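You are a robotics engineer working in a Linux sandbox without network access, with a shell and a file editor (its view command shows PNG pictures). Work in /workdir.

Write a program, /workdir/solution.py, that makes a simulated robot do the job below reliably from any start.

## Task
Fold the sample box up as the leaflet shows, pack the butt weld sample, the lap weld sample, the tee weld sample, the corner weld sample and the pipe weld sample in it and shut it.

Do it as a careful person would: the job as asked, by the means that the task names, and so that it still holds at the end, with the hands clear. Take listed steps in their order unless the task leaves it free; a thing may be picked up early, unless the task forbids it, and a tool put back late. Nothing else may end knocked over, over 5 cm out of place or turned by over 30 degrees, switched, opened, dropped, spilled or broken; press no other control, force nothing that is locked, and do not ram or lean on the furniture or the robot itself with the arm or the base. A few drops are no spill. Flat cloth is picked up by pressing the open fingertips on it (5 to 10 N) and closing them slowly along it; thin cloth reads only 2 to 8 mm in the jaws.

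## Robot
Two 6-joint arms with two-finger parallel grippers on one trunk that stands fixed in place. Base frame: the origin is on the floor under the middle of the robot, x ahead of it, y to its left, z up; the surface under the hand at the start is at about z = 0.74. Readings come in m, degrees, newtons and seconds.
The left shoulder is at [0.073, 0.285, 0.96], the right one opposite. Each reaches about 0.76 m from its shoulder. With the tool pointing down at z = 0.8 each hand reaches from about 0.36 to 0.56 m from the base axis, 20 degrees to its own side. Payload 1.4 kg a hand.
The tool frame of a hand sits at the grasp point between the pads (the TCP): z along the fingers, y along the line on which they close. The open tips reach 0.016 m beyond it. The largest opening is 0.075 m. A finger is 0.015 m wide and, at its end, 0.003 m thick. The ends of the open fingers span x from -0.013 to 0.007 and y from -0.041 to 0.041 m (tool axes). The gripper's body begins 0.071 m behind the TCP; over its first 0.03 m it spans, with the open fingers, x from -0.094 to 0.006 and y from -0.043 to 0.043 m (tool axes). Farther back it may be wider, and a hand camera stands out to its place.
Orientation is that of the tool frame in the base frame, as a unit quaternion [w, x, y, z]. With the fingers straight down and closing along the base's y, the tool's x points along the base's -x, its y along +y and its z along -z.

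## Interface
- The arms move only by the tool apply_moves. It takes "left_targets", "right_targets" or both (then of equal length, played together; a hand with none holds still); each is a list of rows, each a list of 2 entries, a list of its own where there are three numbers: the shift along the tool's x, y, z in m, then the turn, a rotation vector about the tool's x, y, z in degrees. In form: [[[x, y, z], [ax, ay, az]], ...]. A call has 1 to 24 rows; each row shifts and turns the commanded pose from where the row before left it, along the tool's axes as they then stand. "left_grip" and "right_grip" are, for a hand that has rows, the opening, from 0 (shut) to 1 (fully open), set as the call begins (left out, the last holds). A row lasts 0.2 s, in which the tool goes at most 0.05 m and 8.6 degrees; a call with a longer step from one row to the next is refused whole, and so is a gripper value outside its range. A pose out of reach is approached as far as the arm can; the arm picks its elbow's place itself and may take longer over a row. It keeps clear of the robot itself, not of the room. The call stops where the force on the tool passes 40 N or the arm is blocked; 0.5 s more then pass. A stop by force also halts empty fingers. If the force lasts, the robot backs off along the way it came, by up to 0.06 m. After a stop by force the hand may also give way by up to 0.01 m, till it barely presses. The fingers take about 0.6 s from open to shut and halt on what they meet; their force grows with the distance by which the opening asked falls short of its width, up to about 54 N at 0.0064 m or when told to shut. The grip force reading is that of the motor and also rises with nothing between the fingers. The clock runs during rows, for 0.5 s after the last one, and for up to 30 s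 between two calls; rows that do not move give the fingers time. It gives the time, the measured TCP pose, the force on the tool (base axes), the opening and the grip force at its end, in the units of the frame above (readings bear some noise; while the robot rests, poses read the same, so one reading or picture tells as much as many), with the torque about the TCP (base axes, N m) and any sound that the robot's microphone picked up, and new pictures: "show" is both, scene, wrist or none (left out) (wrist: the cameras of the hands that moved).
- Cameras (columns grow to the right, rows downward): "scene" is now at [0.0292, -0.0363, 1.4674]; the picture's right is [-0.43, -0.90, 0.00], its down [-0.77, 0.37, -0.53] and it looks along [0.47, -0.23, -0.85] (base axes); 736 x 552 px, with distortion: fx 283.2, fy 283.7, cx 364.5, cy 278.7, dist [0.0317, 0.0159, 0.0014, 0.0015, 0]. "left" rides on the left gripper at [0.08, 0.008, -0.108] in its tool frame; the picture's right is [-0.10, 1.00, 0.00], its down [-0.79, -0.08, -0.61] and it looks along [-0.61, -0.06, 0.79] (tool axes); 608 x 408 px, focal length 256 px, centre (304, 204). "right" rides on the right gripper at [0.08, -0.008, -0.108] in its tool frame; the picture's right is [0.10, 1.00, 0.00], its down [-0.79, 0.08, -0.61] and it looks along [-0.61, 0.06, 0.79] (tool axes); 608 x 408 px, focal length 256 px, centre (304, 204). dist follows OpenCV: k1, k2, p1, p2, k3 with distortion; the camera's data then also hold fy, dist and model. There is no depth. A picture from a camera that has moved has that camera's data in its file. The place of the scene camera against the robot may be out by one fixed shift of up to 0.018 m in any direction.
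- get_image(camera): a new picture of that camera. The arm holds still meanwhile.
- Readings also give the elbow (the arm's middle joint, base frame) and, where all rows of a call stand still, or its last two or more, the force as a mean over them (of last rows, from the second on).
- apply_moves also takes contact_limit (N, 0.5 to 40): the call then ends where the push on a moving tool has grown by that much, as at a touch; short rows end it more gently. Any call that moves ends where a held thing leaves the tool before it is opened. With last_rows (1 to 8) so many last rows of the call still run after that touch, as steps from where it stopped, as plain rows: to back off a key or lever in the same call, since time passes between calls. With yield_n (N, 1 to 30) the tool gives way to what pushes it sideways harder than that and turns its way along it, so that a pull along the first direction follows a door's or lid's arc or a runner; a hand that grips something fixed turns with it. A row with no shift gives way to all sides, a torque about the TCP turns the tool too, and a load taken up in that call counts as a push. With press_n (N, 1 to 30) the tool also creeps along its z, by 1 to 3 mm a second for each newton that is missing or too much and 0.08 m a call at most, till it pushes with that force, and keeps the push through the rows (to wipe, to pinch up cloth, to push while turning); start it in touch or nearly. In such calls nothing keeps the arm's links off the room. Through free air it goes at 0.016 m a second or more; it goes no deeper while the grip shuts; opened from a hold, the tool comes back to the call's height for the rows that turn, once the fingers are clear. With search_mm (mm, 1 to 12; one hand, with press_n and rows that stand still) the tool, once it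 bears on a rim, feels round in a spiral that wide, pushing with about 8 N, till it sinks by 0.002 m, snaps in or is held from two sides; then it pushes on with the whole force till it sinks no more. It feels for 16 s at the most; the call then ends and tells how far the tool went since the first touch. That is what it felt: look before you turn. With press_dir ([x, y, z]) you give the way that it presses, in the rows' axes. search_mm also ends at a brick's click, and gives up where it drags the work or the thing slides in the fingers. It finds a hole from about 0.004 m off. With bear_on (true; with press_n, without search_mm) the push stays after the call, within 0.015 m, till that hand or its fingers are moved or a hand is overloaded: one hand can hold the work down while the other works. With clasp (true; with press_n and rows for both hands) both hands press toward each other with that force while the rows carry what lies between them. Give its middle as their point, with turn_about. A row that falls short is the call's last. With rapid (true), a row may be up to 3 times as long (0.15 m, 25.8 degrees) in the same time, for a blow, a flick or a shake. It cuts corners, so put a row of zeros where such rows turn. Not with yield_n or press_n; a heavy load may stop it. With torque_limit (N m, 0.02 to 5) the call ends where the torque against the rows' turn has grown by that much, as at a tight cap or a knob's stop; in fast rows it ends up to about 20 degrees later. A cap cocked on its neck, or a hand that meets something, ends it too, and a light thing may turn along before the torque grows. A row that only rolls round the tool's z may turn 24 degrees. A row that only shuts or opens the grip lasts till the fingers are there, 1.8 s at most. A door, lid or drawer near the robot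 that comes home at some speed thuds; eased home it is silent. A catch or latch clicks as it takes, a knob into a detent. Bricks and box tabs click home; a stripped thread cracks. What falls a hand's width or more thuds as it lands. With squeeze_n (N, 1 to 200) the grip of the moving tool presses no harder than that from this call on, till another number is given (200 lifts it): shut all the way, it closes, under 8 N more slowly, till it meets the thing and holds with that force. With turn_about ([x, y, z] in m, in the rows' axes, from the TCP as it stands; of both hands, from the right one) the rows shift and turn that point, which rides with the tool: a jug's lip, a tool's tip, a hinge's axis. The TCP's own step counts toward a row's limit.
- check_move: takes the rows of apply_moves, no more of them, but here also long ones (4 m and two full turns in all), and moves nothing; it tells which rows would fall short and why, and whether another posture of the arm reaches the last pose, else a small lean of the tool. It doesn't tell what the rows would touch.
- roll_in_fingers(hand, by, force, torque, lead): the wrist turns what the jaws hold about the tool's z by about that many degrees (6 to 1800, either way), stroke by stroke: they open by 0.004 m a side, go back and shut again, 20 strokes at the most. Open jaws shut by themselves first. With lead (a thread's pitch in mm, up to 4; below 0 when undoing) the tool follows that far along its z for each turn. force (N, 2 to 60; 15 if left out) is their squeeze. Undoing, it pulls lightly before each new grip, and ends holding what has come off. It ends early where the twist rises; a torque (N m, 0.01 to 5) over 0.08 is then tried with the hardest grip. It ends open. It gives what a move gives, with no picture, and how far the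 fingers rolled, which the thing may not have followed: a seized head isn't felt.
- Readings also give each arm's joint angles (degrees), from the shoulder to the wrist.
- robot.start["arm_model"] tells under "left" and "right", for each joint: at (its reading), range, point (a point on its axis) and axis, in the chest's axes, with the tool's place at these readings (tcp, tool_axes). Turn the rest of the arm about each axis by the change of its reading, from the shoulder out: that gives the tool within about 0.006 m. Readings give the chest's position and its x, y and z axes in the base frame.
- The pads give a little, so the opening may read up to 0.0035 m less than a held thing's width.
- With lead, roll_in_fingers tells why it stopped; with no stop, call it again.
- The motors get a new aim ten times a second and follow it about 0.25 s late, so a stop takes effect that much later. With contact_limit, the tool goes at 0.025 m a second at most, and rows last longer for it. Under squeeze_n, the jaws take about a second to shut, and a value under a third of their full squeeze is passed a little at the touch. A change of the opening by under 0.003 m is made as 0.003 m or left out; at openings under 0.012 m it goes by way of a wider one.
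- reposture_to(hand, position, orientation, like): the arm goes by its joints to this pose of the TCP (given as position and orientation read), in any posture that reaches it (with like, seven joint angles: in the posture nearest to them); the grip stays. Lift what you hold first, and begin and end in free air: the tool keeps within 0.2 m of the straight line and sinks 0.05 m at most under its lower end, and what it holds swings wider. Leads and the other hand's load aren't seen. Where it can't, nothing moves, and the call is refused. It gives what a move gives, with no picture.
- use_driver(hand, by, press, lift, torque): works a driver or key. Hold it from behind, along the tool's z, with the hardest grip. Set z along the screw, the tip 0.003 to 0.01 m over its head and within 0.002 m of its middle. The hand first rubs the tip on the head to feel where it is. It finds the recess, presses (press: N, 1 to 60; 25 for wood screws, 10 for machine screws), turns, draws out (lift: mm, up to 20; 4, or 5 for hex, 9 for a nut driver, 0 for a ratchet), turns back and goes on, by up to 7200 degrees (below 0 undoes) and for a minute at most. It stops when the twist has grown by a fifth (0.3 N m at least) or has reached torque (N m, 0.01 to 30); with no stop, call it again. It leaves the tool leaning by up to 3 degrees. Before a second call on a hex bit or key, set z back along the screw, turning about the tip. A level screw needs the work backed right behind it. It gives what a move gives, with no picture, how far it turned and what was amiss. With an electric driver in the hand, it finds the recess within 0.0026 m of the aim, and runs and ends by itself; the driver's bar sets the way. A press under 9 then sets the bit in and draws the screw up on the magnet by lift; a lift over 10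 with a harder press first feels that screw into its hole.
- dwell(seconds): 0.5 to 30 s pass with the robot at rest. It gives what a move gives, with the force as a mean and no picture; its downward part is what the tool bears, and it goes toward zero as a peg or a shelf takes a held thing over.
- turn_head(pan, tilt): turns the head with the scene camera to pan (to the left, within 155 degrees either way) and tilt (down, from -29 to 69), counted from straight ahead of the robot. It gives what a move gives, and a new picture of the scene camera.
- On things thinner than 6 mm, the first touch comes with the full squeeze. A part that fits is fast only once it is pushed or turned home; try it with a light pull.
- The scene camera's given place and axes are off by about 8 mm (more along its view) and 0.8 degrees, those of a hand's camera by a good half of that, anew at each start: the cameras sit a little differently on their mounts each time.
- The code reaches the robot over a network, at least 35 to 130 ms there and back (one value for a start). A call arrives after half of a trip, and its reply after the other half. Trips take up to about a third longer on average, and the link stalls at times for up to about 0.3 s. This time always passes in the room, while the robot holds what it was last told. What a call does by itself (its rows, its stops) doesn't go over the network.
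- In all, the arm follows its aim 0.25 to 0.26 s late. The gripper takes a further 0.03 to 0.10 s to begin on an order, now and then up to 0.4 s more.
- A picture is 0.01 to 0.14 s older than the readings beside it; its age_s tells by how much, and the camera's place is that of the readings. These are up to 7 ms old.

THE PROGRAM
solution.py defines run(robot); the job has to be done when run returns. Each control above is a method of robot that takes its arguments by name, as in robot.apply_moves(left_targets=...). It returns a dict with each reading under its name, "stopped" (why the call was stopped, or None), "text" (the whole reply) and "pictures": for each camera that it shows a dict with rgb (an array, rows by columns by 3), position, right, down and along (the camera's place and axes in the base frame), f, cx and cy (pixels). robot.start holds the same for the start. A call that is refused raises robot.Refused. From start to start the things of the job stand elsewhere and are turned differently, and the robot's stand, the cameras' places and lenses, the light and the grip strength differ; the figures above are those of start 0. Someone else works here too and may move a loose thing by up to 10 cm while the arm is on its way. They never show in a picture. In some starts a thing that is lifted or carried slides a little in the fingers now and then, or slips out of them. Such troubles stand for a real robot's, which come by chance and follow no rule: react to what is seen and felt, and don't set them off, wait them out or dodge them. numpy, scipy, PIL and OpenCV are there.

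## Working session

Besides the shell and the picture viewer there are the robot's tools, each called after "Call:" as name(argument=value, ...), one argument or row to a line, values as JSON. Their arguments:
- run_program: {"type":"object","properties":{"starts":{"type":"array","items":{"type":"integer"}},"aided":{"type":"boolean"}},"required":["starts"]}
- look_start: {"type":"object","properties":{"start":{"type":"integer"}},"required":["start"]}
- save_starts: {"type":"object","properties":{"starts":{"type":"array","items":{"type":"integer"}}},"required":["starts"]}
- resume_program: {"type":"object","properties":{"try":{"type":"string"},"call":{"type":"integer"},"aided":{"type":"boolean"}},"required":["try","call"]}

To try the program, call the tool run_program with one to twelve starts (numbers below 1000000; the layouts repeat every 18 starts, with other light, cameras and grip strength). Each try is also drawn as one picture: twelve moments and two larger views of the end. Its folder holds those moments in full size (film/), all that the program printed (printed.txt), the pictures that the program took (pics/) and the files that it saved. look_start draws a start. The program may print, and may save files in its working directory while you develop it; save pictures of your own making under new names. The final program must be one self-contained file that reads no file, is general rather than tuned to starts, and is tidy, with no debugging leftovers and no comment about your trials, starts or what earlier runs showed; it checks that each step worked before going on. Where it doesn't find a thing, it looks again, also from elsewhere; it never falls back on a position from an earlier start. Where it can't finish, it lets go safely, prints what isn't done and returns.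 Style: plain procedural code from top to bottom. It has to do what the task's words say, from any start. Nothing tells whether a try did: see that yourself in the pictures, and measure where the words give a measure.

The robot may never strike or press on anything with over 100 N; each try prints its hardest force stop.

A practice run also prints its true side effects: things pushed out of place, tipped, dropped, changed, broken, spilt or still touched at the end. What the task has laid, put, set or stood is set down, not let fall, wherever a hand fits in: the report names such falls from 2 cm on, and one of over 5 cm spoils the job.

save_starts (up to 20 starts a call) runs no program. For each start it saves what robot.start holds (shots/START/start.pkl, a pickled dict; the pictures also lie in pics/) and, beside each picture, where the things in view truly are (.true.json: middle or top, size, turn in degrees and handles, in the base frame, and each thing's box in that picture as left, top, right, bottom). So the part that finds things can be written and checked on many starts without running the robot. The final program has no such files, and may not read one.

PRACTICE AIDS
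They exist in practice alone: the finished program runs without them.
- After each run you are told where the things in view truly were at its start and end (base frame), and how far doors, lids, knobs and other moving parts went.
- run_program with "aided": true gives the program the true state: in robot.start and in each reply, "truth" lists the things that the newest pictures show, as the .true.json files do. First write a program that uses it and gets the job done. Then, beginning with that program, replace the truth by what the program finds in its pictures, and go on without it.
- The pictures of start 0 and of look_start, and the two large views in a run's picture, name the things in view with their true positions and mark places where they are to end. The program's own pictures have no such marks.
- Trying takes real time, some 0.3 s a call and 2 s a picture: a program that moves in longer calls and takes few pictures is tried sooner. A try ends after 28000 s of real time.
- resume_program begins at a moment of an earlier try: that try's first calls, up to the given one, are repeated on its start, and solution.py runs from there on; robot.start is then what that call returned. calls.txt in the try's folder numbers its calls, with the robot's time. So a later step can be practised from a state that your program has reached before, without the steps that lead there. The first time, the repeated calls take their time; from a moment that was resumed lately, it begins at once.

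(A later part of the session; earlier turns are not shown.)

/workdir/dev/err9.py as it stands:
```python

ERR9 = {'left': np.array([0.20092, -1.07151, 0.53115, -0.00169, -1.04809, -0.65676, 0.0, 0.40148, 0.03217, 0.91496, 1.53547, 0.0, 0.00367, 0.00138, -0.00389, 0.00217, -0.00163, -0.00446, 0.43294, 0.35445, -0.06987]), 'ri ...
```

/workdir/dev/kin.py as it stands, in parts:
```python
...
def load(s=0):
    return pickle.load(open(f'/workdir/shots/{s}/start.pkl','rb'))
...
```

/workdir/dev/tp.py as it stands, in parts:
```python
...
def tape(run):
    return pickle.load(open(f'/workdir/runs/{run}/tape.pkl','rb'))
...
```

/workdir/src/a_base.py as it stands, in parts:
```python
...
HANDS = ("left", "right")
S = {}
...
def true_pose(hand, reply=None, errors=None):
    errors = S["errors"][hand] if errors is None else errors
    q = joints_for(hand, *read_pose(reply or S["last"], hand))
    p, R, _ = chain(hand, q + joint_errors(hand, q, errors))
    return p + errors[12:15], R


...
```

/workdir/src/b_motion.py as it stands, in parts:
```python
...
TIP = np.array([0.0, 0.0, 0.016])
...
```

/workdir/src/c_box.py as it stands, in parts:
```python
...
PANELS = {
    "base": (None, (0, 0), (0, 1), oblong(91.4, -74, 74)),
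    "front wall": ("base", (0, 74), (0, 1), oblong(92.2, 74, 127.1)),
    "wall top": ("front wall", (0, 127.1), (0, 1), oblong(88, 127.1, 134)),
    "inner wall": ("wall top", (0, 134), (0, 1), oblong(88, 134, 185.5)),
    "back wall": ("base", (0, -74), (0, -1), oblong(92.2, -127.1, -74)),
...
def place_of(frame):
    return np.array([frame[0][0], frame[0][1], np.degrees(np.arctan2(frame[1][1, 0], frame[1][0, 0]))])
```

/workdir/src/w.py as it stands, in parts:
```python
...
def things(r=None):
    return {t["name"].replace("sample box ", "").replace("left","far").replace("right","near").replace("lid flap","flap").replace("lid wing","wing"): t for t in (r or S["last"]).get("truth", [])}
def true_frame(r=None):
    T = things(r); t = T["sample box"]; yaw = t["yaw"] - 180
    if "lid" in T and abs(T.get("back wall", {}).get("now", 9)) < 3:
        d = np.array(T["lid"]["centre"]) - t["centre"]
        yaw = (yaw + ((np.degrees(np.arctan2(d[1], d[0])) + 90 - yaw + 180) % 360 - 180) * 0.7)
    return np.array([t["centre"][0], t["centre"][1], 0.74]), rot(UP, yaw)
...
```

View /workdir/v/a.png

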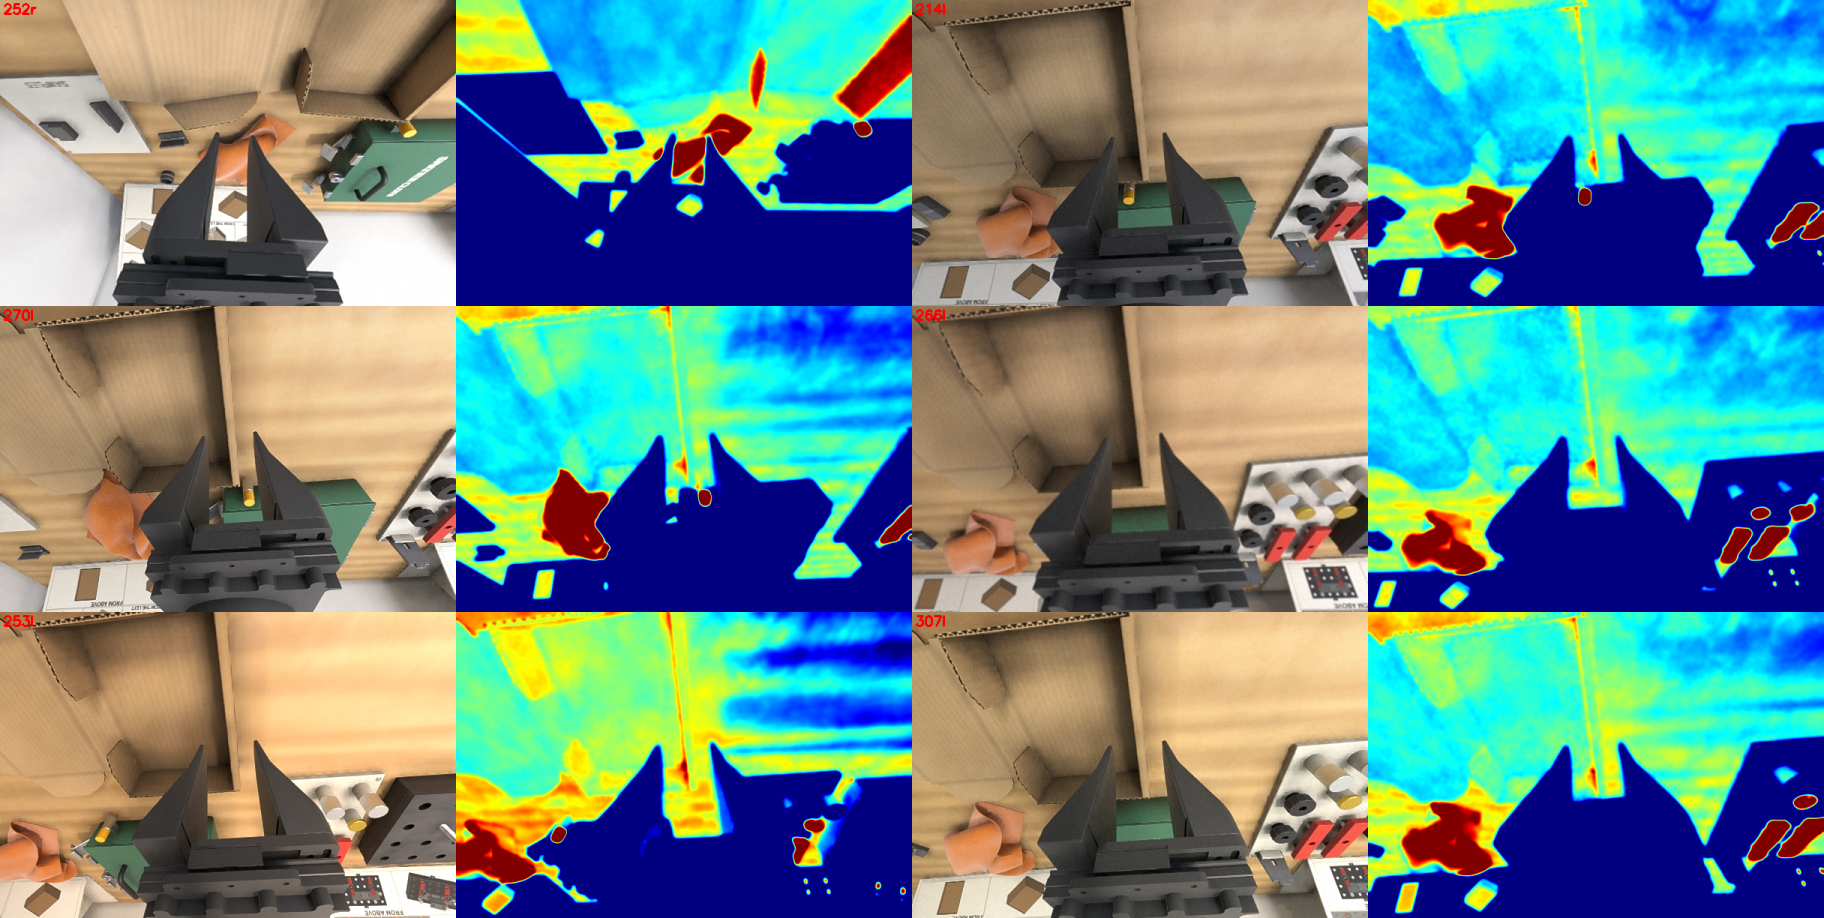

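```bash
cd /workdir/src; cat > t12.py <<'E'
exec(open('/workdir/src/w.py').read())
for run in sys.argv[1:]:
    st,calls=tape(run); ang={}; line=''; on=False
    for i,(n,r) in enumerate(calls):
        if not isinstance(r,dict): continue
        T=things(r); ang.update({n:t['now'] for n,t in T.items() if n in PANELS and 'now' in t})
        if ang.get('front wall',0)>20 and ang.get('back wall',0)<10:
            if r.get('heard'): line+=f" [{i+1}:{r['heard'].count('click')}c]"
            if r['left_finger_force']>12 and r['left_width']>0.004: line+=f" w{1000*r['left_width']:.1f}"
            if r.get('stopped'): line+=f" STOP{i+1}"
            if 'front wall' in T: line+=f" #{i+1}({ang['front wall']:.0f},{ang['wall top']:.0f},{ang['inner wall']:.0f})"
    print(run,line[:520])
E
python3 t12.py $(ls ../runs | grep -E '^05[58]')
```

```text
055_start16  #215(76,0,0) #216(76,0,0) #217(40,0,0) #218(40,0,0) #219(39,0,0) #220(39,0,0) #221(39,0,0) #222(39,0,0) #223(39,0,0) #224(38,0,0) #225(38,0,0) #226(38,0,0) #227(81,3,2) #228(90,10,8) #229(91,32,13) #230(90,60,13) #231(90,85,12) #232(90,98,18) #233(90,98,42) #234(90,98,59) #235(90,98,60) w9.3 #236(90,67,113) w8.3 #237(90,62,117) #238(90,69,109) #239(90,69,109) #240(90,69,109) #241(90,70,109) #242(90,70,109) #243(90,70,109) #244(90,70,109) #245(90,70,109) #246(90,70,109) #247(90,70,109) #248(90,70,109) w8.6 #249(90,
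055_start9  #172(75,0,0) #173(75,0,0) #174(39,0,0) #175(39,0,0) #176(39,0,0) #177(39,0,0) #178(39,0,0) #179(39,0,0) #180(39,0,0) #181(39,0,0) #182(39,0,0) #183(39,0,0) #184(83,4,3) #185(90,11,9) #186(91,33,13) #187(90,59,13) #188(90,81,12) #189(90,98,13) #190(90,98,32) #191(90,98,53) #192(90,98,56) w10.9 #193(90,69,111) w8.5 #194(90,67,113) #195(90,70,107) #196(90,70,108) #197(90,70,107) #198(90,70,107) #199(90,70,107) #200(90,70,107) #201(90,70,107) #202(90,70,107) #203(90,70,107) #204(90,70,107) #205(90,70,107) w8.8 #206(90
058_start0  #222(75,0,0) #223(75,0,0) #224(40,0,0) #225(40,0,0) #226(39,0,0) #227(39,0,0) #228(39,0,0) #229(39,0,0) #230(39,0,0) #231(39,0,0) #232(39,0,0) #233(39,0,0) #234(81,4,3) #235(90,9,7) #236(91,29,13) #237(90,58,13) #238(90,80,13) #239(90,97,15) #240(90,98,34) #241(90,98,56) #242(90,97,60) w9.5 #243(90,67,113) w8.4 #244(90,62,117) #245(90,70,108) #246(90,70,108) #247(90,70,108) #248(90,70,108) #249(90,70,108) #250(90,70,108) #251(90,70,108) #252(90,70,108) #253(90,70,108) #254(90,70,108) #255(90,70,108) #256(90,70,108
058_start1  #191(74,0,0) #192(75,0,0) #193(39,1,0) #194(39,1,0) #195(39,1,0) #196(39,1,0) #197(39,1,0) #198(39,1,0) #199(39,1,0) #200(38,1,0) #201(38,1,0) #202(38,1,0) #203(81,4,3) #204(90,9,7) #205(90,28,13) #206(90,56,13) #207(90,78,13) #208(89,97,13) #209(89,98,33) #210(89,98,55) #211(89,97,61) w9.5 #212(90,69,111) w8.3 #213(90,64,115) #214(90,70,109) #215(90,70,109) #216(90,70,108) #217(90,70,108) #218(90,70,108) #219(90,70,108) #220(90,70,108) #221(90,70,108) #222(90,70,108) #223(90,70,108) #224(90,70,108) w8.9 #225(90,7
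058_start10  #200(75,0,0) #201(75,0,0) #202(40,0,0) #203(40,0,0) #204(39,0,0) #205(39,0,0) #206(39,0,0) #207(39,0,0) #208(39,0,0) #209(38,0,0) #210(38,0,0) #211(75,0,0) #212(75,0,0) #213(41,0,0) #214(41,0,0) #215(40,0,0) #216(40,0,0) #217(40,0,0) #218(40,0,0) #219(40,0,0) #220(39,0,0) #221(39,0,0) #222(41,0,0) #223(41,0,0) #224(41,0,0) #225(41,0,0) #226(39,0,-0) #227(39,0,-0) #228(39,0,-0) #229(39,0,-0) #230(39,0,-0) #231(39,0,-0) #232(39,0,-0) #233(39,0,-0) #234(38,0,-0) #235(38,0,-0) #236(38,0,-0) #237(38,0,-0) #238(38,0,-0)
058_start12  #192(75,0,-0) #193(75,0,-0) #194(39,1,1) #195(39,1,1) #196(39,1,1) #197(39,1,1) #198(39,1,1) #199(39,1,1) #200(39,1,1) #201(38,1,1) #202(38,1,1) #203(38,1,1) #204(84,4,3) #205(90,11,9) #206(90,34,13) #207(90,61,13) #208(90,80,13) #209(90,98,13) #210(90,98,32) #211(90,98,52) #212(90,98,57) w10.0 #213(90,68,112) w8.3 #214(90,63,117) #215(90,69,109) #216(90,70,109) #217(90,69,109) #218(90,70,109) #219(90,70,109) #220(90,70,109) #221(90,70,109) #222(90,70,109) #223(90,70,109) #224(90,70,109) #225(90,70,109) w8.7 #226(
058_start13  #183(75,0,0) #184(75,0,0) #185(39,0,0) #186(39,0,0) #187(39,0,0) #188(39,0,0) #189(39,0,0) #190(39,0,0) #191(39,0,0) #192(39,0,0) #193(39,0,0) #194(39,0,0) #195(81,4,3) #196(90,10,8) #197(90,31,13) #198(90,56,13) #199(90,80,12) #200(90,97,14) #201(90,98,32) #202(90,98,55) #203(90,98,58) w9.9 #204(90,68,112) w8.4 #205(90,64,116) #206(90,70,108) #207(90,70,108) #208(90,70,108) #209(90,70,108) #210(90,70,108) #211(90,70,108) #212(90,70,108) #213(90,70,108) #214(90,70,108) #215(90,70,108) #216(90,70,108) #217(90,70,10
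058_start14  #239(75,0,0) #240(75,0,0) #241(39,0,0) #242(39,0,0) #243(39,0,0) #244(39,0,0) #245(39,0,0) #246(39,0,0) #247(39,0,0) #248(39,0,0) #249(39,0,0) #250(39,0,0) #251(83,4,3) #252(90,11,9) #253(91,30,13) #254(91,56,13) #255(90,78,13) #256(90,97,12) #257(90,98,30) #258(90,98,52) #259(90,98,58) w9.6 #260(90,71,109) w8.4 #261(90,66,114) #262(90,70,109) #263(90,70,109) #264(90,70,109) #265(90,70,109) #266(90,70,108) #267(90,70,108) #268(90,70,108) #269(90,70,108) #270(90,70,108) #271(90,70,108) #272(90,70,108) #273(90,70,10
058_start17  #229(75,0,0) #230(75,0,0) #231(39,0,0) #232(39,0,0) #233(39,0,0) #234(39,0,0) #235(39,0,0) #236(39,0,0) #237(39,0,0) #238(39,0,0) #239(39,0,0) #240(39,0,0) #241(81,4,3) #242(90,10,8) #243(91,29,13) #244(90,56,13) #245(90,78,13) #246(90,98,12) #247(90,98,29) #248(90,98,53) #249(90,98,57) w9.5 #250(90,67,113) w8.3 #251(90,63,117) #252(90,70,109) #253(90,70,109) #254(90,70,109) #255(90,70,109) #256(90,70,109) #257(90,70,108) #258(90,70,108) #259(90,70,108) #260(90,70,108) #261(90,70,108) #262(90,70,108) w8.8 #263(90,
058_start2  #204(75,1,0) #205(75,1,0) #206(40,1,0) #207(40,1,0) #208(39,1,0) #209(39,1,0) #210(39,1,0) #211(39,1,0) #212(39,1,0) #213(39,1,0) #214(39,1,0) #215(39,1,0) #216(82,4,3) #217(90,10,8) #218(90,31,13) #219(90,58,13) #220(90,81,12) #221(90,98,14) #222(90,98,35) #223(90,98,55) #224(90,98,58) w9.9 #225(90,67,113) w8.4 #226(90,64,116) #227(90,70,108) #228(90,70,109) #229(90,70,109) #230(90,70,108) #231(90,70,108) #232(90,70,108) #233(90,70,108) #234(90,70,108) #235(90,70,108) #236(90,70,108) #237(90,70,108) w8.7 #238(90,
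058_start4  #276(74,0,0) #277(74,0,0) #278(39,0,0) #279(39,0,0) #280(39,0,0) #281(39,0,0) #282(39,0,0) #283(39,0,0) #284(39,0,0) #285(39,0,0) #286(39,0,0) #287(39,0,0) #288(81,4,3) #289(90,9,7) #290(91,30,13) #291(90,59,13) #292(90,85,12) #293(90,98,16) #294(90,98,42) #295(90,98,60) #296(90,97,61) w9.5 #297(90,68,112) w8.5 #298(90,66,114) #299(90,70,109) #300(90,70,109) #301(90,70,109) #302(90,70,109) #303(90,70,108) #304(90,70,108) #305(90,70,108) #306(90,70,108) #307(90,70,108) #309(90,70,108) #310(90,70,108) #311(90,70,108
058_start6  #304(75,1,0) #305(75,1,0) #306(39,1,1) #307(39,1,1) #308(39,1,1) #309(39,1,1) #310(39,1,1) #311(39,1,1) #312(39,1,1) #313(39,1,1) #314(39,1,1) #315(39,1,1) #316(81,4,3) #317(90,8,7) #318(90,27,13) #319(90,55,13) #320(90,78,13) #321(89,97,13) #322(89,98,34) #323(89,98,55) #324(89,97,61) w9.7 #325(90,67,113) w8.2 #326(90,64,116) #327(90,70,108) #328(90,70,108) #329(90,70,108) #330(90,70,108) #331(90,70,108) #332(90,70,108) #333(90,70,108) #334(90,70,108) #335(90,70,108) #336(90,70,108) #337(90,70,108) #338(90,70,108
058_start7  #193(76,0,0) #194(76,0,0) #195(40,0,0) #196(40,0,0) #197(40,0,0) #198(40,0,0) #199(40,0,0) #200(40,0,0) #201(40,0,0) #202(40,0,0) #203(40,0,0) #204(40,0,0) #205(83,4,3) #206(90,10,8) #207(91,32,13) #208(90,59,13) #209(90,82,12) #210(90,98,14) #211(90,99,33) #212(90,98,56) #213(90,98,59) w9.7 #214(90,67,113) w8.3 #215(90,63,117) #216(90,71,109) #217(90,79,102) #218(90,78,101) #219(90,78,101) #220(90,78,101) #221(90,78,101) #222(90,78,101) #223(90,78,101) #224(90,78,101) #225(90,78,101) #226(90,78,101) w8.8 #227(90,
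058_start8  #219(75,0,-0) #220(75,0,-0) #221(39,0,-0) #222(39,0,-0) #223(39,0,-0) #224(39,0,-0) #225(39,0,-0) #226(39,0,-0) #227(39,0,-0) #228(39,0,-0) #229(39,0,-0) #230(39,0,-0) #231(82,4,3) #232(90,10,8) #233(90,32,13) #234(90,56,13) #235(90,77,13) #236(89,97,13) #237(89,98,31) #238(89,98,51) #239(89,97,57) w10.0 #240(90,67,113) w8.3 #241(90,61,118) #242(90,71,109) #243(90,78,102) #244(90,78,101) #245(90,78,101) #246(90,78,101) #247(90,78,101) #248(90,78,101) #249(90,78,101) #250(90,78,101) #251(90,78,101) #252(90,78,101) 
```

```bash
cd /workdir/src; cat > t12.py <<'E'
exec(open('/workdir/src/w.py').read())
for run in sys.argv[1:]:
    st,calls=tape(run); ang={}; line=''; last=None
    for i,(n,r) in enumerate(calls):
        if not isinstance(r,dict): continue
        T=things(r); ang.update({n:t['now'] for n,t in T.items() if n in PANELS and 'now' in t})
        if (last or ang.get('inner wall',0)>100) and ang.get('back wall',0)<10:
            if r.get('heard'): line+=f" [{i+1}:{r['heard'].count('click')}c]"
            if r['left_finger_force']>12 and r['left_width']>0.004: line+=f" w{1000*r['left_width']:.1f}"
            if r.get('stopped'): line+=f" STOP{i+1}"
            now=np.array([ang['front wall'],ang['wall top'],ang['inner wall']])
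            if last is None or abs(now-last).max()>4: line+=f" #{i+1}({now[0]:.0f},{now[1]:.0f},{now[2]:.0f})"; last=list(now)
    print(run,line[:300])
E
python3 t12.py $(ls ../runs | grep -E '^05[58]')
```

```text
055_start16  w9.3 #236(90,67,113) w8.3 #237(90,62,117) #238(90,69,109) w8.6 w8.6 w9.0 #251(90,74,107) w9.0 w9.0 [258:2c] w9.0 #258(90,80,100) w9.0
055_start9  w10.9 #193(90,69,111) w8.5 #199(90,70,107) w8.8 [207:2c] w8.8 #207(90,81,100) w8.8
058_start0  w9.5 #243(90,67,113) w8.4 #244(90,62,117) #245(90,70,108) w9.2 #268(90,66,114) w8.4 #270(90,70,109) #272(90,76,103) w8.7 w8.7 w8.7 w8.7 w9.0 [290:2c] w9.2 #290(90,81,100) w9.0
058_start1  w9.5 #212(90,69,111) w8.3 #213(90,64,115) #214(90,70,109) w8.9 w8.9 [227:2c] w8.9 #227(90,80,100) w8.9
058_start10  w9.5 #256(90,67,113) w8.3 #257(90,62,118) #258(90,70,108) w9.2 #281(90,66,114) w8.3 #283(90,69,109) #284(90,75,105) w8.8 w8.8 w8.8 w8.8 STOP305 #314(90,79,100) [315:2c] w9.3 w8.4 #316(90,74,106)
058_start12  w10.0 #213(90,68,112) w8.3 #214(90,63,117) #215(90,69,109) w8.7 w8.7 [228:2c] w8.8 #228(90,80,100) w8.8Traceback (most recent call last):
  File "/workdir/src/t12.py", line 9, in <module>
    if r['left_finger_force']>12 and r['left_width']>0.004: line+=f" w{1000*r['left_width']:.1f}"
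       ~^^^^^^^^^^^^^^^^^^^^^
KeyError: 'left_finger_force'
```

```bash
cd /workdir/runs; for s in 4 6; do echo == $s; grep -nE "" 058_start$s/printed.txt | sed -E 's/ (Fside|Nside|Fbe|Nbe|Ffe|Nfe)=(7[6-9]|8[0-9]|9[0-2])(\/[0-9]+)?//g' | cut -c1-150 | awk 'NR<=48'; done
```

```text
== 4
1:[cal] #30 t=100 box=(268,84,-14.7) err=(-10,0,0.1)
2:  samples edge -0.531 lap(603,-313,0,y36,q0.94)~13 butt(434,-242,0,y102,q0.91)~12 tee(276,-424,0,y12,q0.81)~13 corner(328,-350,0,y138,q0.79)~13 corn
3:[l BAD 76/0.20] #49 t=148 box=(325,145,1.4) err=(9,30,10.4)
4:[l BAD 55/0.14] #50 t=152 box=(325,145,1.4) err=(9,30,10.4)
5:[l BAD 75/0.19] #51 t=156 box=(325,145,1.4) err=(9,30,10.4)
6:fold the far side: the box is not where it was
7:[l ok 326/0.85] #61 t=173 box=(305,115,-8.8) err=(-11,-0,0.2)
8:[l ok 372/0.97] #74 t=199 box=(317,129,-5.4) err=(-10,-0,-0.4)
9:  dragged to [0.32 0.14 0.  ]
10:[l ok 373/0.97] #87 t=225 box=(321,137,-3.3) err=(-10,-1,-0.3)
11:  dragged to [0.32 0.14 0.  ]
12:[l ok 313/0.79] #88 t=228 box=(320,136,-3.1) err=(-11,-2,-0.1) Fside=3/0
13:[l ok 339/0.87] #95 t=244 box=(310,138,-2.6) err=(-10,0,0.4) Fside=4/0
14:[l ok 318/0.81] #96 t=246 box=(310,138,-2.6) err=(-10,-0,0.4) Fside=3/0
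15:[l ok 353/0.87] #103 t=261 box=(312,138,-2.8) err=(-10,0,0.2) Fside=9/6
16:[l ok 317/0.81] #104 t=264 box=(312,137,-2.7) err=(-10,-1,0.3) Fside=8
17:[l ok 352/0.92] #111 t=279 box=(305,138,-2.7) err=(-9,-0,0.3) Fside=8/5
18:[l ok 321/0.82] #112 t=282 box=(305,137,-2.8) err=(-9,-1,0.2) Fside=8/5
19:[l ok 351/0.86] #119 t=297 box=(297,137,-2.6) err=(-10,0,0.4) Fside=18
20:[l ok 370/0.97] #132 t=322 box=(318,138,-1.6) err=(-10,-1,-0.6) Fside=18
21:  dragged to [0.32 0.14 0.  ]
22:[l ok 321/0.82] #133 t=325 box=(318,139,-1.2) err=(-10,-0,-0.2) Fside=18
23:fold the far side: the fingers missed the card
24:[l ok 338/0.86] #149 t=356 box=(302,137,-1.0) err=(-11,-1,0.0) Fside=10
25:[l ok 318/0.80] #150 t=359 box=(303,137,-0.5) err=(-10,-1,0.5) Fside=12/9
26:!! 154 stopped in row 4 (left hand): the force on the tool passed its limit at 40 N (the readings are from after the stop); the commanded pose is n
27:[l ok 350/0.88] #158 t=375 box=(293,137,-0.9) err=(-10,-1,0.1) Fside=24
28:[l ok 370/0.99] #171 t=400 box=(316,138,-0.9) err=(-10,-1,0.1) Fside=24
29:  dragged to [0.32 0.14 0.  ]
30:[l ok 319/0.81] #172 t=403 box=(316,139,-0.4) err=(-10,-0,0.6) Fside=25
31:[l ok 317/0.79] #179 t=418 box=(308,137,0.0) err=(-9,-1,0.0) Fside=37
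32:[l ok 287/0.74] #180 t=420 box=(308,136,-0.1) err=(-9,-2,-0.1) Fside=37
33:[l ok 257/0.71] #192 t=449 box=(361,145,0.9) err=(-10,1,-0.1) Ffe=0/-8 Fbe=0/-8
34:[l ok 259/0.84] #193 t=452 box=(363,144,0.5) err=(-8,-0,-0.5) Ffe=0/-8 Fbe=0/-8 Nside=6/1
35:[l ok 280/0.82] #200 t=468 box=(371,141,-0.3) err=(-9,0,-0.3) Ffe=0/-8 Fbe=0/-8 Nside=20/14
36:[l ok 265/0.87] #201 t=470 box=(371,141,-0.4) err=(-9,0,-0.4) Ffe=0/-8 Fbe=0/-8 Nside=20/14
37:[l ok 273/0.79] #208 t=485 box=(374,141,-0.8) err=(-8,0,0.2) Ffe=0/-8 Fbe=0/-8 Nside=35
38:[l ok 246/0.82] #209 t=488 box=(373,142,-0.9) err=(-9,1,0.1) Ffe=0/-8 Fbe=0/-8 Nside=35
39:[l ok 260/0.69] #218 t=507 box=(338,122,-0.1) err=(-8,-0,-0.1) Ffe=0/-8 Fbe=0/-8 Nside=69
40:[r ok 110/0.45] #220 t=516 box=(338,122,0.0) err=(-8,-0,-0.2) Ffe=0/-8 Fbe=0/-8 Nside=69
41:[r ok 89/0.40] #229 t=536 box=(334,133,0.1) err=(-9,-4,-0.6) Ffe=0/-8 Fbe=0/-8
42:[l ok 204/0.57] #233 t=548 box=(333,136,0.2) err=(-10,-1,-0.5) Ffe=0/-8 Fbe=0/-8
43:[l ok 192/0.69] #242 t=574 box=(335,137,0.6) err=(-8,0,-0.1) Ffe=0/-8
44:[l ok 282/0.66] #251 t=598 box=(334,137,0.5) err=(-9,0,-0.2) Ffe=0/-8
45:[l ok 192/0.72] #260 t=623 box=(334,138,0.8) err=(-9,1,0.1)
46:[l ok 264/0.67] #269 t=648 box=(333,136,0.9) err=(-9,-1,0.0)
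47:[l ok 206/0.64] #282 t=684 box=(350,137,-0.1) err=(-8,-1,-0.1) frontW=37
48:[l ok 194/0.49] #307 t=732 box=(349,138,-0.3) err=(-10,2,0.7) frontW=20/90 top=59/70 innerW=49/108 Nside=93
== 6
1:[cal] #30 t=99 box=(335,153,-20.3) err=(2,4,-0.3)
2:  samples edge -0.426 lap(408,-357,8,y150,q0.93)~5 corner(627,-177,0,y132,q0.82)~3 pipe(653,-321,0,y0,q0.80)~7 tee(513,-225,10,y60,q0.79)~4 butt(409
3:  pick #40 butt(411,-190,3,y138,q0.74)~8 {'tilt': 20.0, 'width': 0.0281, 'short': 0.0, 'heading': 318.0}
4:  down #45 [ 0.372 -0.243  0.74 ] 368 20
5:[l BAD -1/-0.00] #59 t=164 box=(317,138,3.5) err=(-10,-3,18.5)
6:[l BAD -41/-0.10] #60 t=169 box=(317,138,3.5) err=(-10,-3,18.5)
7:[l BAD -2/-0.00] #61 t=172 box=(317,138,3.5) err=(-10,-3,18.5)
8:fold the far side: the box is not where it was
9:[l ok 313/0.87] #71 t=188 box=(329,146,-15.5) err=(2,5,-0.5)
10:[l BAD -4/-0.01] #84 t=214 box=(318,139,3.5) err=(-6,1,16.5)
11:[l BAD -38/-0.10] #85 t=219 box=(318,139,3.5) err=(-6,1,16.5)
12:[l BAD 10/0.02] #86 t=222 box=(318,139,3.5) err=(-6,1,16.5)
13:fold the far side: the box is not where it was
14:[l ok 319/0.88] #96 t=238 box=(326,142,-13.1) err=(2,4,-0.1)
15:[l BAD -3/-0.01] #109 t=264 box=(318,139,3.5) err=(-3,2,14.5)
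16:[l BAD -33/-0.08] #110 t=268 box=(318,139,3.5) err=(-3,2,14.5)
17:[l ok 348/0.84] #111 t=272 box=(323,140,-10.4) err=(2,3,0.6)
18:  dragged to [0.32 0.14 0.  ]
19:[l BAD 4/0.01] #124 t=297 box=(319,140,3.5) err=(-1,4,13.5)
20:[l ok 287/0.76] #125 t=301 box=(322,141,-9.1) err=(2,5,0.9)
21:  dragged to [0.32 0.14 0.  ]
22:[l BAD 5/0.01] #138 t=326 box=(319,140,3.5) err=(-2,4,11.5)
23:[l ok 295/0.78] #139 t=330 box=(323,141,-7.8) err=(2,5,0.2)
24:  dragged to [0.32 0.14 0.  ]
25:fold the far side: the box would not slide
26:[l ok 322/0.85] #148 t=344 box=(323,140,-8.4) err=(2,4,-0.4)
27:[l ok 365/0.95] #161 t=369 box=(323,140,-7.1) err=(1,4,-0.1)
28:  dragged to [0.32 0.14 0.  ]
29:[l ok 361/0.94] #174 t=394 box=(324,140,-6.2) err=(2,4,-0.2)
30:  dragged to [0.32 0.14 0.  ]
31:[l ok 366/0.94] #187 t=418 box=(324,140,-5.4) err=(1,4,-0.4)
32:  dragged to [0.32 0.14 0.  ]
33:[l ok 305/0.85] #188 t=421 box=(325,141,-4.9) err=(2,5,0.1) Fside=4/0
34:[l ok 352/0.91] #195 t=435 box=(326,142,-5.1) err=(1,6,-0.1) Fside=10/7
35:[l ok 313/0.87] #196 t=438 box=(328,140,-5.1) err=(3,4,-0.1) Fside=10/7
36:[l ok 333/0.88] #203 t=452 box=(317,141,-4.7) err=(1,5,0.3) Fside=27
37:[l ok 292/0.79] #204 t=455 box=(317,138,-4.4) err=(1,2,0.6) Fside=-16/26
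38:[l ok 312/0.83] #211 t=469 box=(314,141,-4.4) err=(1,6,0.6) Fside=50
39:[l ok 304/0.80] #212 t=471 box=(315,138,-4.6) err=(2,3,0.4) Fside=50
40:[l ok 254/0.72] #220 t=491 box=(365,146,0.2) err=(2,4,0.2) Ffe=0/-8 Fbe=0/-8
41:[l ok 272/0.83] #221 t=494 box=(366,145,-0.3) err=(3,3,-0.3) Ffe=0/-8 Fbe=0/-8 Nside=5/1
42:[l ok 296/0.85] #228 t=508 box=(366,146,0.0) err=(2,5,0.0) Ffe=0/-8 Fbe=0/-8 Nside=23/19
43:[l ok 275/0.86] #229 t=510 box=(366,146,0.0) err=(2,5,0.0) Ffe=0/-8 Fbe=0/-8 Nside=24/19
44:[l ok 284/0.82] #236 t=525 box=(372,146,-0.7) err=(3,5,0.3) Ffe=0/-8 Fbe=0/-8 Nside=39
45:[l ok 250/0.79] #237 t=527 box=(373,148,-0.6) err=(4,7,0.4) Ffe=0/-8 Fbe=0/-8 Nside=40
46:[l ok 292/0.76] #246 t=544 box=(338,119,-0.1) err=(2,5,-0.1) Ffe=0/-8 Fbe=0/-8 Nside=68
47:[r ok 152/0.60] #248 t=553 box=(338,118,-0.2) err=(2,4,-0.2) Ffe=0/-8 Fbe=0/-7 Nside=69
48:[r ok 122/0.54] #257 t=572 box=(336,133,-0.2) err=(4,1,-0.4) Ffe=0/-8 Fbe=0/-7
```

```bash
cd /workdir/runs; cat > ../src/brief.py <<'E'
import sys,re,glob,os
for d in sys.argv[1:]:
    f=d+'/log.txt' if os.path.exists(d+'/log.txt') else d+'/printed.txt'
    out=''
    for l in open(f):
        m=re.match(r'\[(\w+)(?: (\w+) [^\]]*)?\] #(\d+) t=(\d+) box=\((\S+),(\S+),(\S+)\) err=\((\S+),(\S+),(\S+)\)(.*)',l)
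        if m:
            if m[2]=='BAD': out+=' x'; continue
            rest=m[11]
            if 'Fbe=0' not in rest and 'Fbe=' in rest: break
            a=re.findall(r'([FN])side=(\S+)',rest)
            out+=f" #{m[3]}({m[5]},{m[6]},{float(m[7]):.0f})"+''.join(k+v.split('/')[-1] for k,v in a[-1:])
        elif 'dragged' in l: out+='D'
        elif l.startswith('!!'): out+=' STOP'
        elif l.startswith('fold'): out+=' !'+l.split(':')[1].strip()[:14]
    print(os.path.basename(d),out,'\n')
E
python3 ../src/brief.py 055_* 058_start{0,1,2,7,8,10,12,13,14,17}
```

```text
055_start16  #30(285,104,2) STOP #80(309,128,0)D #93(318,137,0)D #94(319,137,1)F0 #101(323,137,0)F9 #102(325,137,0)F9 STOP #110(313,137,0)F22 #111(313,135,0)F22 #118(314,136,1)F39 #119(315,136,1)F38 #131(361,144,1)F85 #132(362,143,1)N1 #139(369,142,1)N22 #140(368,142,1)N22 #147(374,141,-0)N42 #148(373,141,-0)N41 #157(338,126,-0)N71 #159(338,126,0)N71 #168(326,135,0)N83 #172(323,135,0)N83 

055_start9  #30(335,154,-2) #60(325,147,-1)D #61(326,146,-0) #68(329,146,-1)F9 #69(330,146,-1)F8 #76(319,144,0)F26 #77(319,142,-0)F27 #89(367,145,0)F84 #90(368,146,0)N1 #97(366,146,0)N12 #98(365,146,0)N12 #105(369,147,-0)N32 #106(369,146,-0)N32 #115(337,121,-0)N69 #117(337,122,-0)N69 #125(335,132,-0)N82 #129(334,133,-0)N80 

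058_start0  #30(338,-37,-25) x x x !the box is not #62(344,94,-12) #75(333,125,-6)D #88(327,135,-3)D #89(327,136,-3)F0 #96(328,135,-3)F17 #97(330,135,-3)F17 #104(315,135,-3)F34 #105(315,133,-4)F34 #112(294,135,-4)F38 #125(318,138,-3)F40D #126(319,139,-3)F38 #138(362,143,0)F85 #139(364,142,-0)N1 #146(365,142,0)N19 #147(365,141,0)N19 #154(370,142,-0)N39 #155(370,141,-1)N38 #164(338,122,-1)N69 #166(340,121,-0)N68 #175(337,132,-0)N83 #179(332,136,-0)N81 

058_start1  #30(282,193,-10) #57(315,148,-4)D #58(315,149,-3)F2 #65(320,149,-3)F5 #66(321,149,-3)F7 #73(306,148,-2)F24 #74(306,146,-3)F24 #81(289,150,-3)F36 #94(321,138,-2)F38D #95(322,139,-1)F36 #107(363,143,1)F85 #108(364,143,0)N1 #115(370,141,0)N18 #116(370,142,0)N18 #123(373,142,-0)N39 #124(373,143,-0)N39 #133(339,121,-0)N70 #135(339,121,0)N69 #144(335,131,-0)N82 #148(333,132,-0)N82 

058_start2  #30(315,54,-11) x x x !the box is not #61(323,112,-6) #74(323,124,-4)D #87(324,132,-3)D #88(323,131,-2)F0 #95(325,133,-2)F11 #96(326,132,-2)F11 #103(313,131,-2)F30 #104(313,128,-2)F30 #111(313,131,-2)F48 #112(313,128,-2)F48 #120(364,144,1)F84 #121(365,144,0)N1 #128(366,144,1)N12 #129(365,144,1)N12 #136(369,145,0)N33 #137(369,144,-0)N33 #146(340,119,-0)N68 #148(340,118,-0)N67 #157(336,134,-0)N82 #161(334,136,-0)N82 

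058_start7  #30(298,183,12) #59(312,157,7)D #72(317,146,4)D #73(317,146,4)F0 #80(320,147,4)F8 #81(321,146,4)F8 #88(311,147,4)F25 #89(311,145,3)F25 #96(311,146,3)F40 #97(312,146,4)F41 #109(360,146,1)F83 #110(361,145,1)N1 #117(362,145,1)N19 #118(362,145,1)N19 #125(369,145,-0)N40 #126(369,147,-0)N40 #135(338,123,-0)N70 #137(337,122,-0)N70 #146(334,133,-0)N83 #150(333,134,-0)N83 

058_start8  #30(291,113,28) x x x !the box is not #61(311,132,18) #74(319,134,8)D #87(318,137,6)D #100(318,140,4)D #101(317,139,4)F0 #108(308,140,4)F0 #109(308,140,4)F0 #116(312,142,3)F14 #117(313,142,3)F12 #124(306,141,3)F32 #125(307,140,3)F32 #137(362,141,1)F84 #138(363,140,0)N1 #145(366,139,-0)N20 #146(366,138,-0)N20 #153(369,140,-1)N39 #154(368,139,-1)N39 #163(337,119,-1)N69 #165(335,119,-1)N68 #174(331,129,-1)N84 #178(332,131,-1)N83 

058_start10  #30(318,-27,-7) x x x !the box is not #61(321,100,-2)F0 #74(321,125,-1)F0D #87(321,139,0)F0D #88(321,140,0)F2 #95(321,140,0)F15 #96(322,140,0)F15 #103(313,140,1)F32 #104(314,139,1)F33 #116(367,142,0)F84 #117(369,140,-0)N1 #124(370,141,-0)N19 #125(370,140,-0)N19 #132(374,141,-1)N39 #133(374,142,-1)N39 #142(338,122,-0)N69 #144(336,121,-0)N69 #153(336,131,-0)N82 #157(333,135,-0)N82 

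058_start12  #30(335,122,-2) STOP #70(325,134,-2)D #71(325,133,-2)F2 #78(327,133,-2)F11 #79(328,132,-2)F11 #86(323,132,-2)F27 #87(323,132,-2)F27 #94(316,130,-1)F38 #95(316,129,-2)F38 STOP #108(366,140,1)F84 #109(367,140,0)N1 #116(370,139,0)N19 #117(371,139,0)N19 #124(375,138,-1)N40 #125(375,138,-1)N40 #134(339,123,-1)N70 #136(338,122,-0)N69 #145(331,127,-0)N83 #149(327,130,-0)N83 

058_start13  #30(351,73,10) #70(322,128,5)D #71(323,128,5)F0 #78(325,128,5)F8 #79(326,128,5)F8 #86(319,126,6)F28 #87(320,126,6)F29 #99(367,142,0)F84 #100(368,141,-0)N1 #107(368,141,-0)N19 #108(368,142,-0)N19 #115(372,142,-0)N39 #116(372,142,-1)N39 #125(339,121,-0)N69 #127(338,122,0)N69 #136(335,135,-0)N81 #140(333,136,-0)N82 

058_start14  #30(353,145,15) #69(321,138,7)D #82(320,138,6)D #95(319,140,5)D #96(319,139,5) #103(319,140,5)F13 #104(319,139,5)F12 #111(308,139,5)F25 #112(308,136,5)F25 #119(302,136,6)F39 #120(302,136,6)F40 STOP #133(359,143,1)F85 #134(360,143,0)N1 STOP !a pose was out #147(360,142,0)N1 #148(360,143,0)N1 #155(370,141,-1)N0 #156(371,142,-1)N0 #163(372,140,-1)N6 #164(372,140,-1)N6 #171(373,140,-1)N25 #172(372,140,-2)N25 #181(340,119,-0)N68 #183(338,118,0)N68 #192(332,127,-1)N82 #196(335,133,-0)N82 

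058_start17  #30(338,206,-12) #69(323,157,-4)D #82(322,141,-1)D #83(323,141,-1)F3 #90(326,141,-1)F4 #91(327,141,-1)F4 #98(327,141,-1)F21 #99(327,140,-1)F22 STOP #107(325,141,-1)F38 #108(326,140,-1)F38 !the fingers mi #124(313,138,-0)F15 #125(315,138,-0)F16 #132(304,137,1)F27 #133(304,136,1)F27 #145(366,143,-0)F81 #146(367,142,-0)N1 #153(369,142,-0)N13 #154(369,141,-0)N13 #161(372,142,-0)N33 #162(372,142,-1)N33 #171(338,122,-0)N69 #173(338,122,-0)N70 #182(333,133,-0)N82 #186(333,136,0)N83 
```

```bash
cd /workdir/src; cat > t13.py <<'E'
exec(open('/workdir/src/w.py').read())
run=sys.argv[1]; S.update(pickle.load(open(f'/workdir/runs/{run}/cal.pkl','rb')))
st,calls=tape(run); hands=[h for h in HANDS if h[0] in sys.argv[4]]
for i in range(int(sys.argv[2]),int(sys.argv[3])+1):
    r=calls[i-1][1]; T=things(r)
    if 'sample box' in T: fr=true_frame(r)
    if 'left_width' not in r: continue
    o=f"{i} t{r['time_s']:.1f} box {1000*fr[0][0]:.0f},{1000*fr[0][1]:.0f},{(place_of(fr)[2]):.1f}"+''.join(f" {n[:6]}={T[n]['now']:.0f}" for n in sys.argv[5:] if n in T)
    for h in hands:
        p,R=true_pose(h,r); tip=p+R@TIP
        o+=f" | {h[0]} inbox {np.round(1000*fr[1].T@(tip-fr[0]),0)} F{np.round(r[h+'_wrist_force'],0)} w{1000*r[h+'_width']:.0f}"
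    print(o)
E
python3 t13.py 058_start6 49 58 lr; python3 t13.py 058_start6 163 173 lr;  python3 t13.py 058_start10 40 48 lr
```

```text
49 t145.8 box 333,149,-20.3 | l inbox [-1. 21.  4.] F[0. 0. 5.] w0 | r inbox [  17. -199.    5.] F[ 0. -1.  5.] w0
50 t147.0 box 333,149,-20.3 | l inbox [-1. 22.  4.] F[ 1. -0. 10.] w0 | r inbox [  17. -199.    4.] F[-0.  2. 10.] w0
51 t149.3 box 334,145,-17.4 | l inbox [-2. 18.  5.] F[3. 2. 6.] w0 | r inbox [  43. -200.    4.] F[-6.  1. 10.] w0
52 t150.5 box 333,143,-16.0 | l inbox [-6. 18.  5.] F[ 6.  2. 13.] w0 | r inbox [  86. -190.    6.] F[-1.  0.  1.] w0
53 t151.7 box 329,142,-15.3 | l inbox [-7. 16.  5.] F[5. 2. 9.] w0 | r inbox [  84. -190.    4.] F[-0. -0.  7.] w0
54 t152.9 box 329,142,-15.3 | l inbox [-6. 16.  5.] F[ 4.  4. 11.] w0 | r inbox [  83. -190.    3.] F[3. 0. 8.] w0
55 t154.1 box 328,142,-15.0 | l inbox [-6. 16.  5.] F[4. 3. 9.] w0 | r inbox [  82. -191.    4.] F[4. 0. 9.] w0
56 t155.4 box 327,141,-15.3 | l inbox [-0. 16. 10.] F[ 1.  0. -0.] w0 | r inbox [  91. -186.   10.] F[-0.  0. -0.] w0
57 t156.8 box 327,141,-15.3 | l inbox [ -8.  12. 130.] F[0. 0. 0.] w0 | r inbox [  81. -185.  131.] F[ 0. -0. -0.] w0
58 t160.2 box 327,141,-15.0 | l inbox [-16.  13. 132.] F[-0.  0. -0.] w0 | r inbox [  67. -471.  193.] F[ 0. -1. -0.] w0
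163 t374.3 box 322,136,-7.0 | l inbox [-10.  26.  16.] F[0. 0. 1.] w0 | r inbox [  10. -206.   12.] F[ 0.  1. -0.] w0
164 t375.7 box 322,136,-7.0 | l inbox [-1. 24.  5.] F[-0. -0.  5.] w0 | r inbox [  18. -197.    4.] F[ 0. -0.  5.] w0
165 t376.9 box 322,136,-7.0 | l inbox [-0. 25.  4.] F[-0. -1. 10.] w0 | r inbox [  17. -197.    4.] F[ 0. -1. 10.] w0
166 t378.5 box 322,136,-7.0 | l inbox [-1. 23.  5.] F[ 2. -1.  6.] w0 | r inbox [  21. -199.    4.] F[-6. -1. 10.] w0
167 t379.8 box 323,136,-6.1 | l inbox [-3. 24.  5.] F[ 2. -0.  5.] w0 | r inbox [  62. -187.    6.] F[-1. -0.  1.] w0
168 t381.2 box 323,136,-6.1 | l inbox [-4. 24.  5.] F[3. 0. 9.] w0 | r inbox [  60. -186.    4.] F[ 2. -0.  5.] w0
169 t382.4 box 322,136,-5.9 | l inbox [-3. 24.  5.] F[ 3.  0. 12.] w0 | r inbox [  59. -187.    3.] F[ 4. -0.  6.] w0
170 t383.6 box 322,136,-5.9 | l inbox [-4. 24.  5.] F[ 3.  1. 11.] w0 | r inbox [  58. -187.    3.] F[4. 1. 8.] w0
171 t384.8 box 322,136,-6.1 | l inbox [ 2. 22.  8.] F[-0. -0. -1.] w0 | r inbox [  66. -184.   13.] F[-1. -0. -0.] w0
172 t386.2 box 322,136,-6.1 | l inbox [  0.  20. 130.] F[-0.  0.  0.] w0 | r inbox [  57. -188.  130.] F[-0.  1.  0.] w0
173 t389.5 box 322,136,-6.0 | l inbox [ -7.  22. 132.] F[-0. -0. -0.] w0 | r inbox [  -2. -469.  194.] F[-0. -1. -0.] w0
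40 t135.7 box 320,-27,-6.8 | l inbox [-4. 18.  3.] F[ 1. -0.  9.] w0 | r inbox [  13. -202.    5.] F[ 0.  0. 12.] w0
41 t141.1 box 326,85,-3.9 | l inbox [-7. 70.  4.] F[ 1. -3.  5.] w0 | r inbox [  14. -177.    4.] F[-2. -6. 10.] w0
42 t142.5 box 326,99,-2.0 | l inbox [-9. 69.  4.] F[ 2. -3.  7.] w0 | r inbox [  23. -140.    7.] F[-1. -0.  1.] w0
43 t143.8 box 326,99,-2.0 | l inbox [-9. 68.  3.] F[ 1. -2.  7.] w0 | r inbox [  27. -132.    6.] F[0. 1. 3.] w0
44 t144.9 box 326,99,-2.0 | l inbox [-9. 68.  4.] F[ 4. -1.  9.] w0 | r inbox [  26. -135.    6.] F[1. 3. 5.] w0
45 t146.2 box 326,99,-2.0 | l inbox [-10.  67.   4.] F[ 3. -0.  9.] w0 | r inbox [  26. -136.    5.] F[3. 4. 6.] w0
46 t147.4 box 326,98,-2.2 | l inbox [-8. 67.  5.] F[ 0.  0. -1.] w0 | r inbox [  32. -129.   12.] F[-1. -2.  0.] w0
47 t148.8 box 326,98,-2.2 | l inbox [  0.  66. 128.] F[-0.  0.  0.] w0 | r inbox [  27. -143.  130.] F[-0.  0. -0.] w0
48 t152.5 box 326,98,-2.0 | l inbox [ -8.  69. 131.] F[ 1.  0. -1.] w0 | r inbox [ -42. -429.  193.] F[-0.  1. -1.] w0
```

```bash
cd /workdir; ls; ls dev | tr '\n' ' '; grep -ln "drag" dev/*.py | head -20; grep -il "drag" runs/*/printed.txt | tr '\n' ' '; ls runs/058_start6
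```

```text
__pycache__
dev
pics
runs
shots
solution.py
src
start0
v
aid.py base.py box.py build.sh cal.pkl cal.py calib.py dry.py dump.py e1.py e10.py e11.py e12.py e2.py e3.py e4.py e5.py e6.py e7.py e8.py e9.py err9.py err_024_start15.pkl err_024_start9.pkl f1.py f2.py flat.py fold.py kin.py lid.py model.py motion.py old p.sh q.py rect.py see.py shut.py t.py t1.py t2.py t3.py t4.py t5.py t6.py t7.py t8.py tape.py tips.py top.py tp.py u1.py u2.py u3.py v.py dev/f2.py
dev/fold.py
runs/050_start9/printed.txt runs/052_start9/printed.txt runs/053_start16/printed.txt runs/053_start9/printed.txt runs/054_start16/printed.txt runs/054_start9/printed.txt runs/055_start16/printed.txt runs/055_start9/printed.txt runs/058_start0/printed.txt runs/058_start1/printed.txt runs/058_start10/printed.txt runs/058_start12/printed.txt runs/058_start13/printed.txt runs/058_start14/printed.txt runs/058_start17/printed.txt runs/058_start2/printed.txt runs/058_start4/printed.txt runs/058_start6/printed.txt runs/058_start7/printed.txt runs/058_start8/printed.txt cal.pkl
calls.txt
film
film.png
pics
printed.txt
solution.py
tape.pkl
```

```bash
cd /workdir/src; python3 t13.py 058_start4 89 94 l "far side"; python3 t13.py 058_start4 97 102 l "far side";  python3 t13.py 058_start0 90 95 l "far side"; python3 t13.py 058_start8 102 107 l "far side";python3 t13.py 058_start4 134 141 l "far side"; python3 t13.py 058_start0 98 111 l "far side"
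```

```text
89 t230.6 box 331,138,-3.0 far si=0 | l inbox [91.  1. 17.] F[-4.  1.  6.] w75
90 t232.5 box 331,138,-3.0 far si=0 | l inbox [88.  1.  6.] F[-3.  1.  7.] w75
91 t234.7 box 331,138,-3.0 far si=-0 | l inbox [87.  1.  2.] F[-7. -0. 24.] w74
92 t237.2 box 330,137,-3.0 far si=-0 | l inbox [101.   1.   0.] F[ 0. -0. 13.] w40
93 t239.3 box 321,139,-3.0 far si=0 | l inbox [77.  2.  1.] F[ 1. -0. 10.] w0
94 t240.9 box 320,138,-3.0 far si=0 | l inbox [107.   3.  31.] F[0. 1. 1.] w75
97 t248.5 box 320,138,-3.0 far si=0 | l inbox [99.  4. 10.] F[-1. -1.  2.] w75
98 t250.4 box 319,138,-3.0 far si=0 | l inbox [99.  4.  2.] F[-2.  1.  5.] w75
99 t252.6 box 319,138,-3.0 far si=-0 | l inbox [99.  4. -2.] F[-4. -1. 22.] w74
100 t254.4 box 319,138,-3.0 far si=0 | l inbox [99.  2. -0.] F[ 2. -1. 17.] w71
101 t256.9 box 320,138,-3.0 far si=6 | l inbox [77.  5. 15.] F[-2. -1. 20.] w43
102 t258.5 box 322,138,-3.0 far si=6 | l inbox [92.  5. 30.] F[-3.  0.  4.] w75
90 t231.8 box 332,133,-3.0 far si=0 | l inbox [107.   5.   8.] F[-0.  1.  0.] w75
91 t233.6 box 332,133,-3.0 far si=0 | l inbox [107.   4.   2.] F[-0. -0.  5.] w75
92 t235.9 box 332,133,-3.0 far si=0 | l inbox [107.   4.   0.] F[-0. -0. 24.] w75
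93 t237.7 box 333,133,-3.0 far si=1 | l inbox [104.   2.   1.] F[ 2. -1. 18.] w71
94 t239.7 box 333,133,-3.0 far si=15 | l inbox [86.  5. 20.] F[-2.  1. 20.] w58
95 t241.5 box 334,133,-3.0 far si=15 | l inbox [96.  5. 31.] F[-2.  0.  3.] w74
102 t247.2 box 327,139,4.0 far si=0 | l inbox [94.  7. 17.] F[-4. -1.  6.] w74
103 t248.9 box 327,139,4.0 far si=0 | l inbox [91.  7. 11.] F[-6. -1.  8.] w74
104 t251.1 box 327,139,4.0 far si=-0 | l inbox [90.  6.  0.] F[-4. -3. 23.] w74
105 t253.1 box 326,139,4.0 far si=-0 | l inbox [102.   5.   0.] F[ 1. -1. 14.] w46
106 t255.1 box 318,140,4.0 far si=0 | l inbox [80.  6.  4.] F[ 1. -1. 12.] w12
107 t256.6 box 318,140,4.0 far si=0 | l inbox [107.   8.  32.] F[0. 1. 1.] w75
134 t327.8 box 327,139,-1.0 far si=15 | l inbox [96.  5. 17.] F[-3. -0.  6.] w75
135 t329.6 box 325,138,0.0 far si=10 | l inbox [96.  4. 12.] F[-5. -0. 11.] w74
136 t331.9 box 323,137,0.0 far si=4 | l inbox [96.  5.  1.] F[-6. -1. 24.] w74
137 t334.1 box 322,136,0.0 far si=0 | l inbox [105.   4.   0.] F[-0.  1. 13.] w48
138 t336.6 box 316,138,-1.0 far si=9 | l inbox [80.  5.  0.] F[ 2. -2. 10.] w0
139 t339.0 box 313,138,-1.0 far si=9 | l inbox [89.  4. 11.] F[-1. -0. -2.] w0
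140 t340.5 box 313,138,-1.0 far si=9 | l inbox [89.  3. 11.] F[-1. -0.  4.] w22
141 t342.1 box 313,138,-1.0 far si=9 | l inbox [60. -0. 69.] F[ 1.  0. -0.] w22
98 t249.0 box 333,133,-3.0 far si=15 | l inbox [106.   3.   9.] F[-1. -0.  1.] w75
99 t250.8 box 333,133,-3.0 far si=15 | l inbox [106.   4.   2.] F[-1. -1.  5.] w75
100 t252.9 box 333,133,-3.0 far si=15 | l inbox [105.   3.   0.] F[ 1. -1. 22.] w75
101 t255.2 box 333,133,-3.0 far si=16 | l inbox [104.   2.   1.] F[ 2. -1. 18.] w69
102 t257.7 box 321,133,-3.0 far si=62 | l inbox [100.   5.  18.] F[ 2.  0. 16.] w48
103 t259.4 box 320,133,-3.0 far si=34 | l inbox [114.   5.  32.] F[ 1.  1. -1.] w74
104 t261.9 box 320,133,-3.0 far si=34 | l inbox [123.   5. 120.] F[-2.  1. -0.] w74
105 t264.2 box 320,133,-3.0 far si=34 | l inbox [107.   6.  82.] F[-0.  0.  0.] w74
106 t266.7 box 317,133,-3.0 far si=27 | l inbox [100.   2.   8.] F[-0.  1.  0.] w74
107 t268.5 box 317,133,-3.0 far si=27 | l inbox [100.   2.   2.] F[0. 0. 5.] w74
108 t270.7 box 317,133,-3.0 far si=27 | l inbox [99.  2.  1.] F[ 0.  0. 24.] w74
109 t273.0 box 315,133,-3.0 far si=33 | l inbox [103.   0.   2.] F[ 0. -0. 16.] w57
110 t275.0 box 300,133,-4.0 far si=82 | l inbox [96.  5. 15.] F[ 2. -0. 16.] w39
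111 t276.6 box 299,133,-4.0 far si=38 | l inbox [113.   4.  32.] F[ 0. -0.  1.] w75
```

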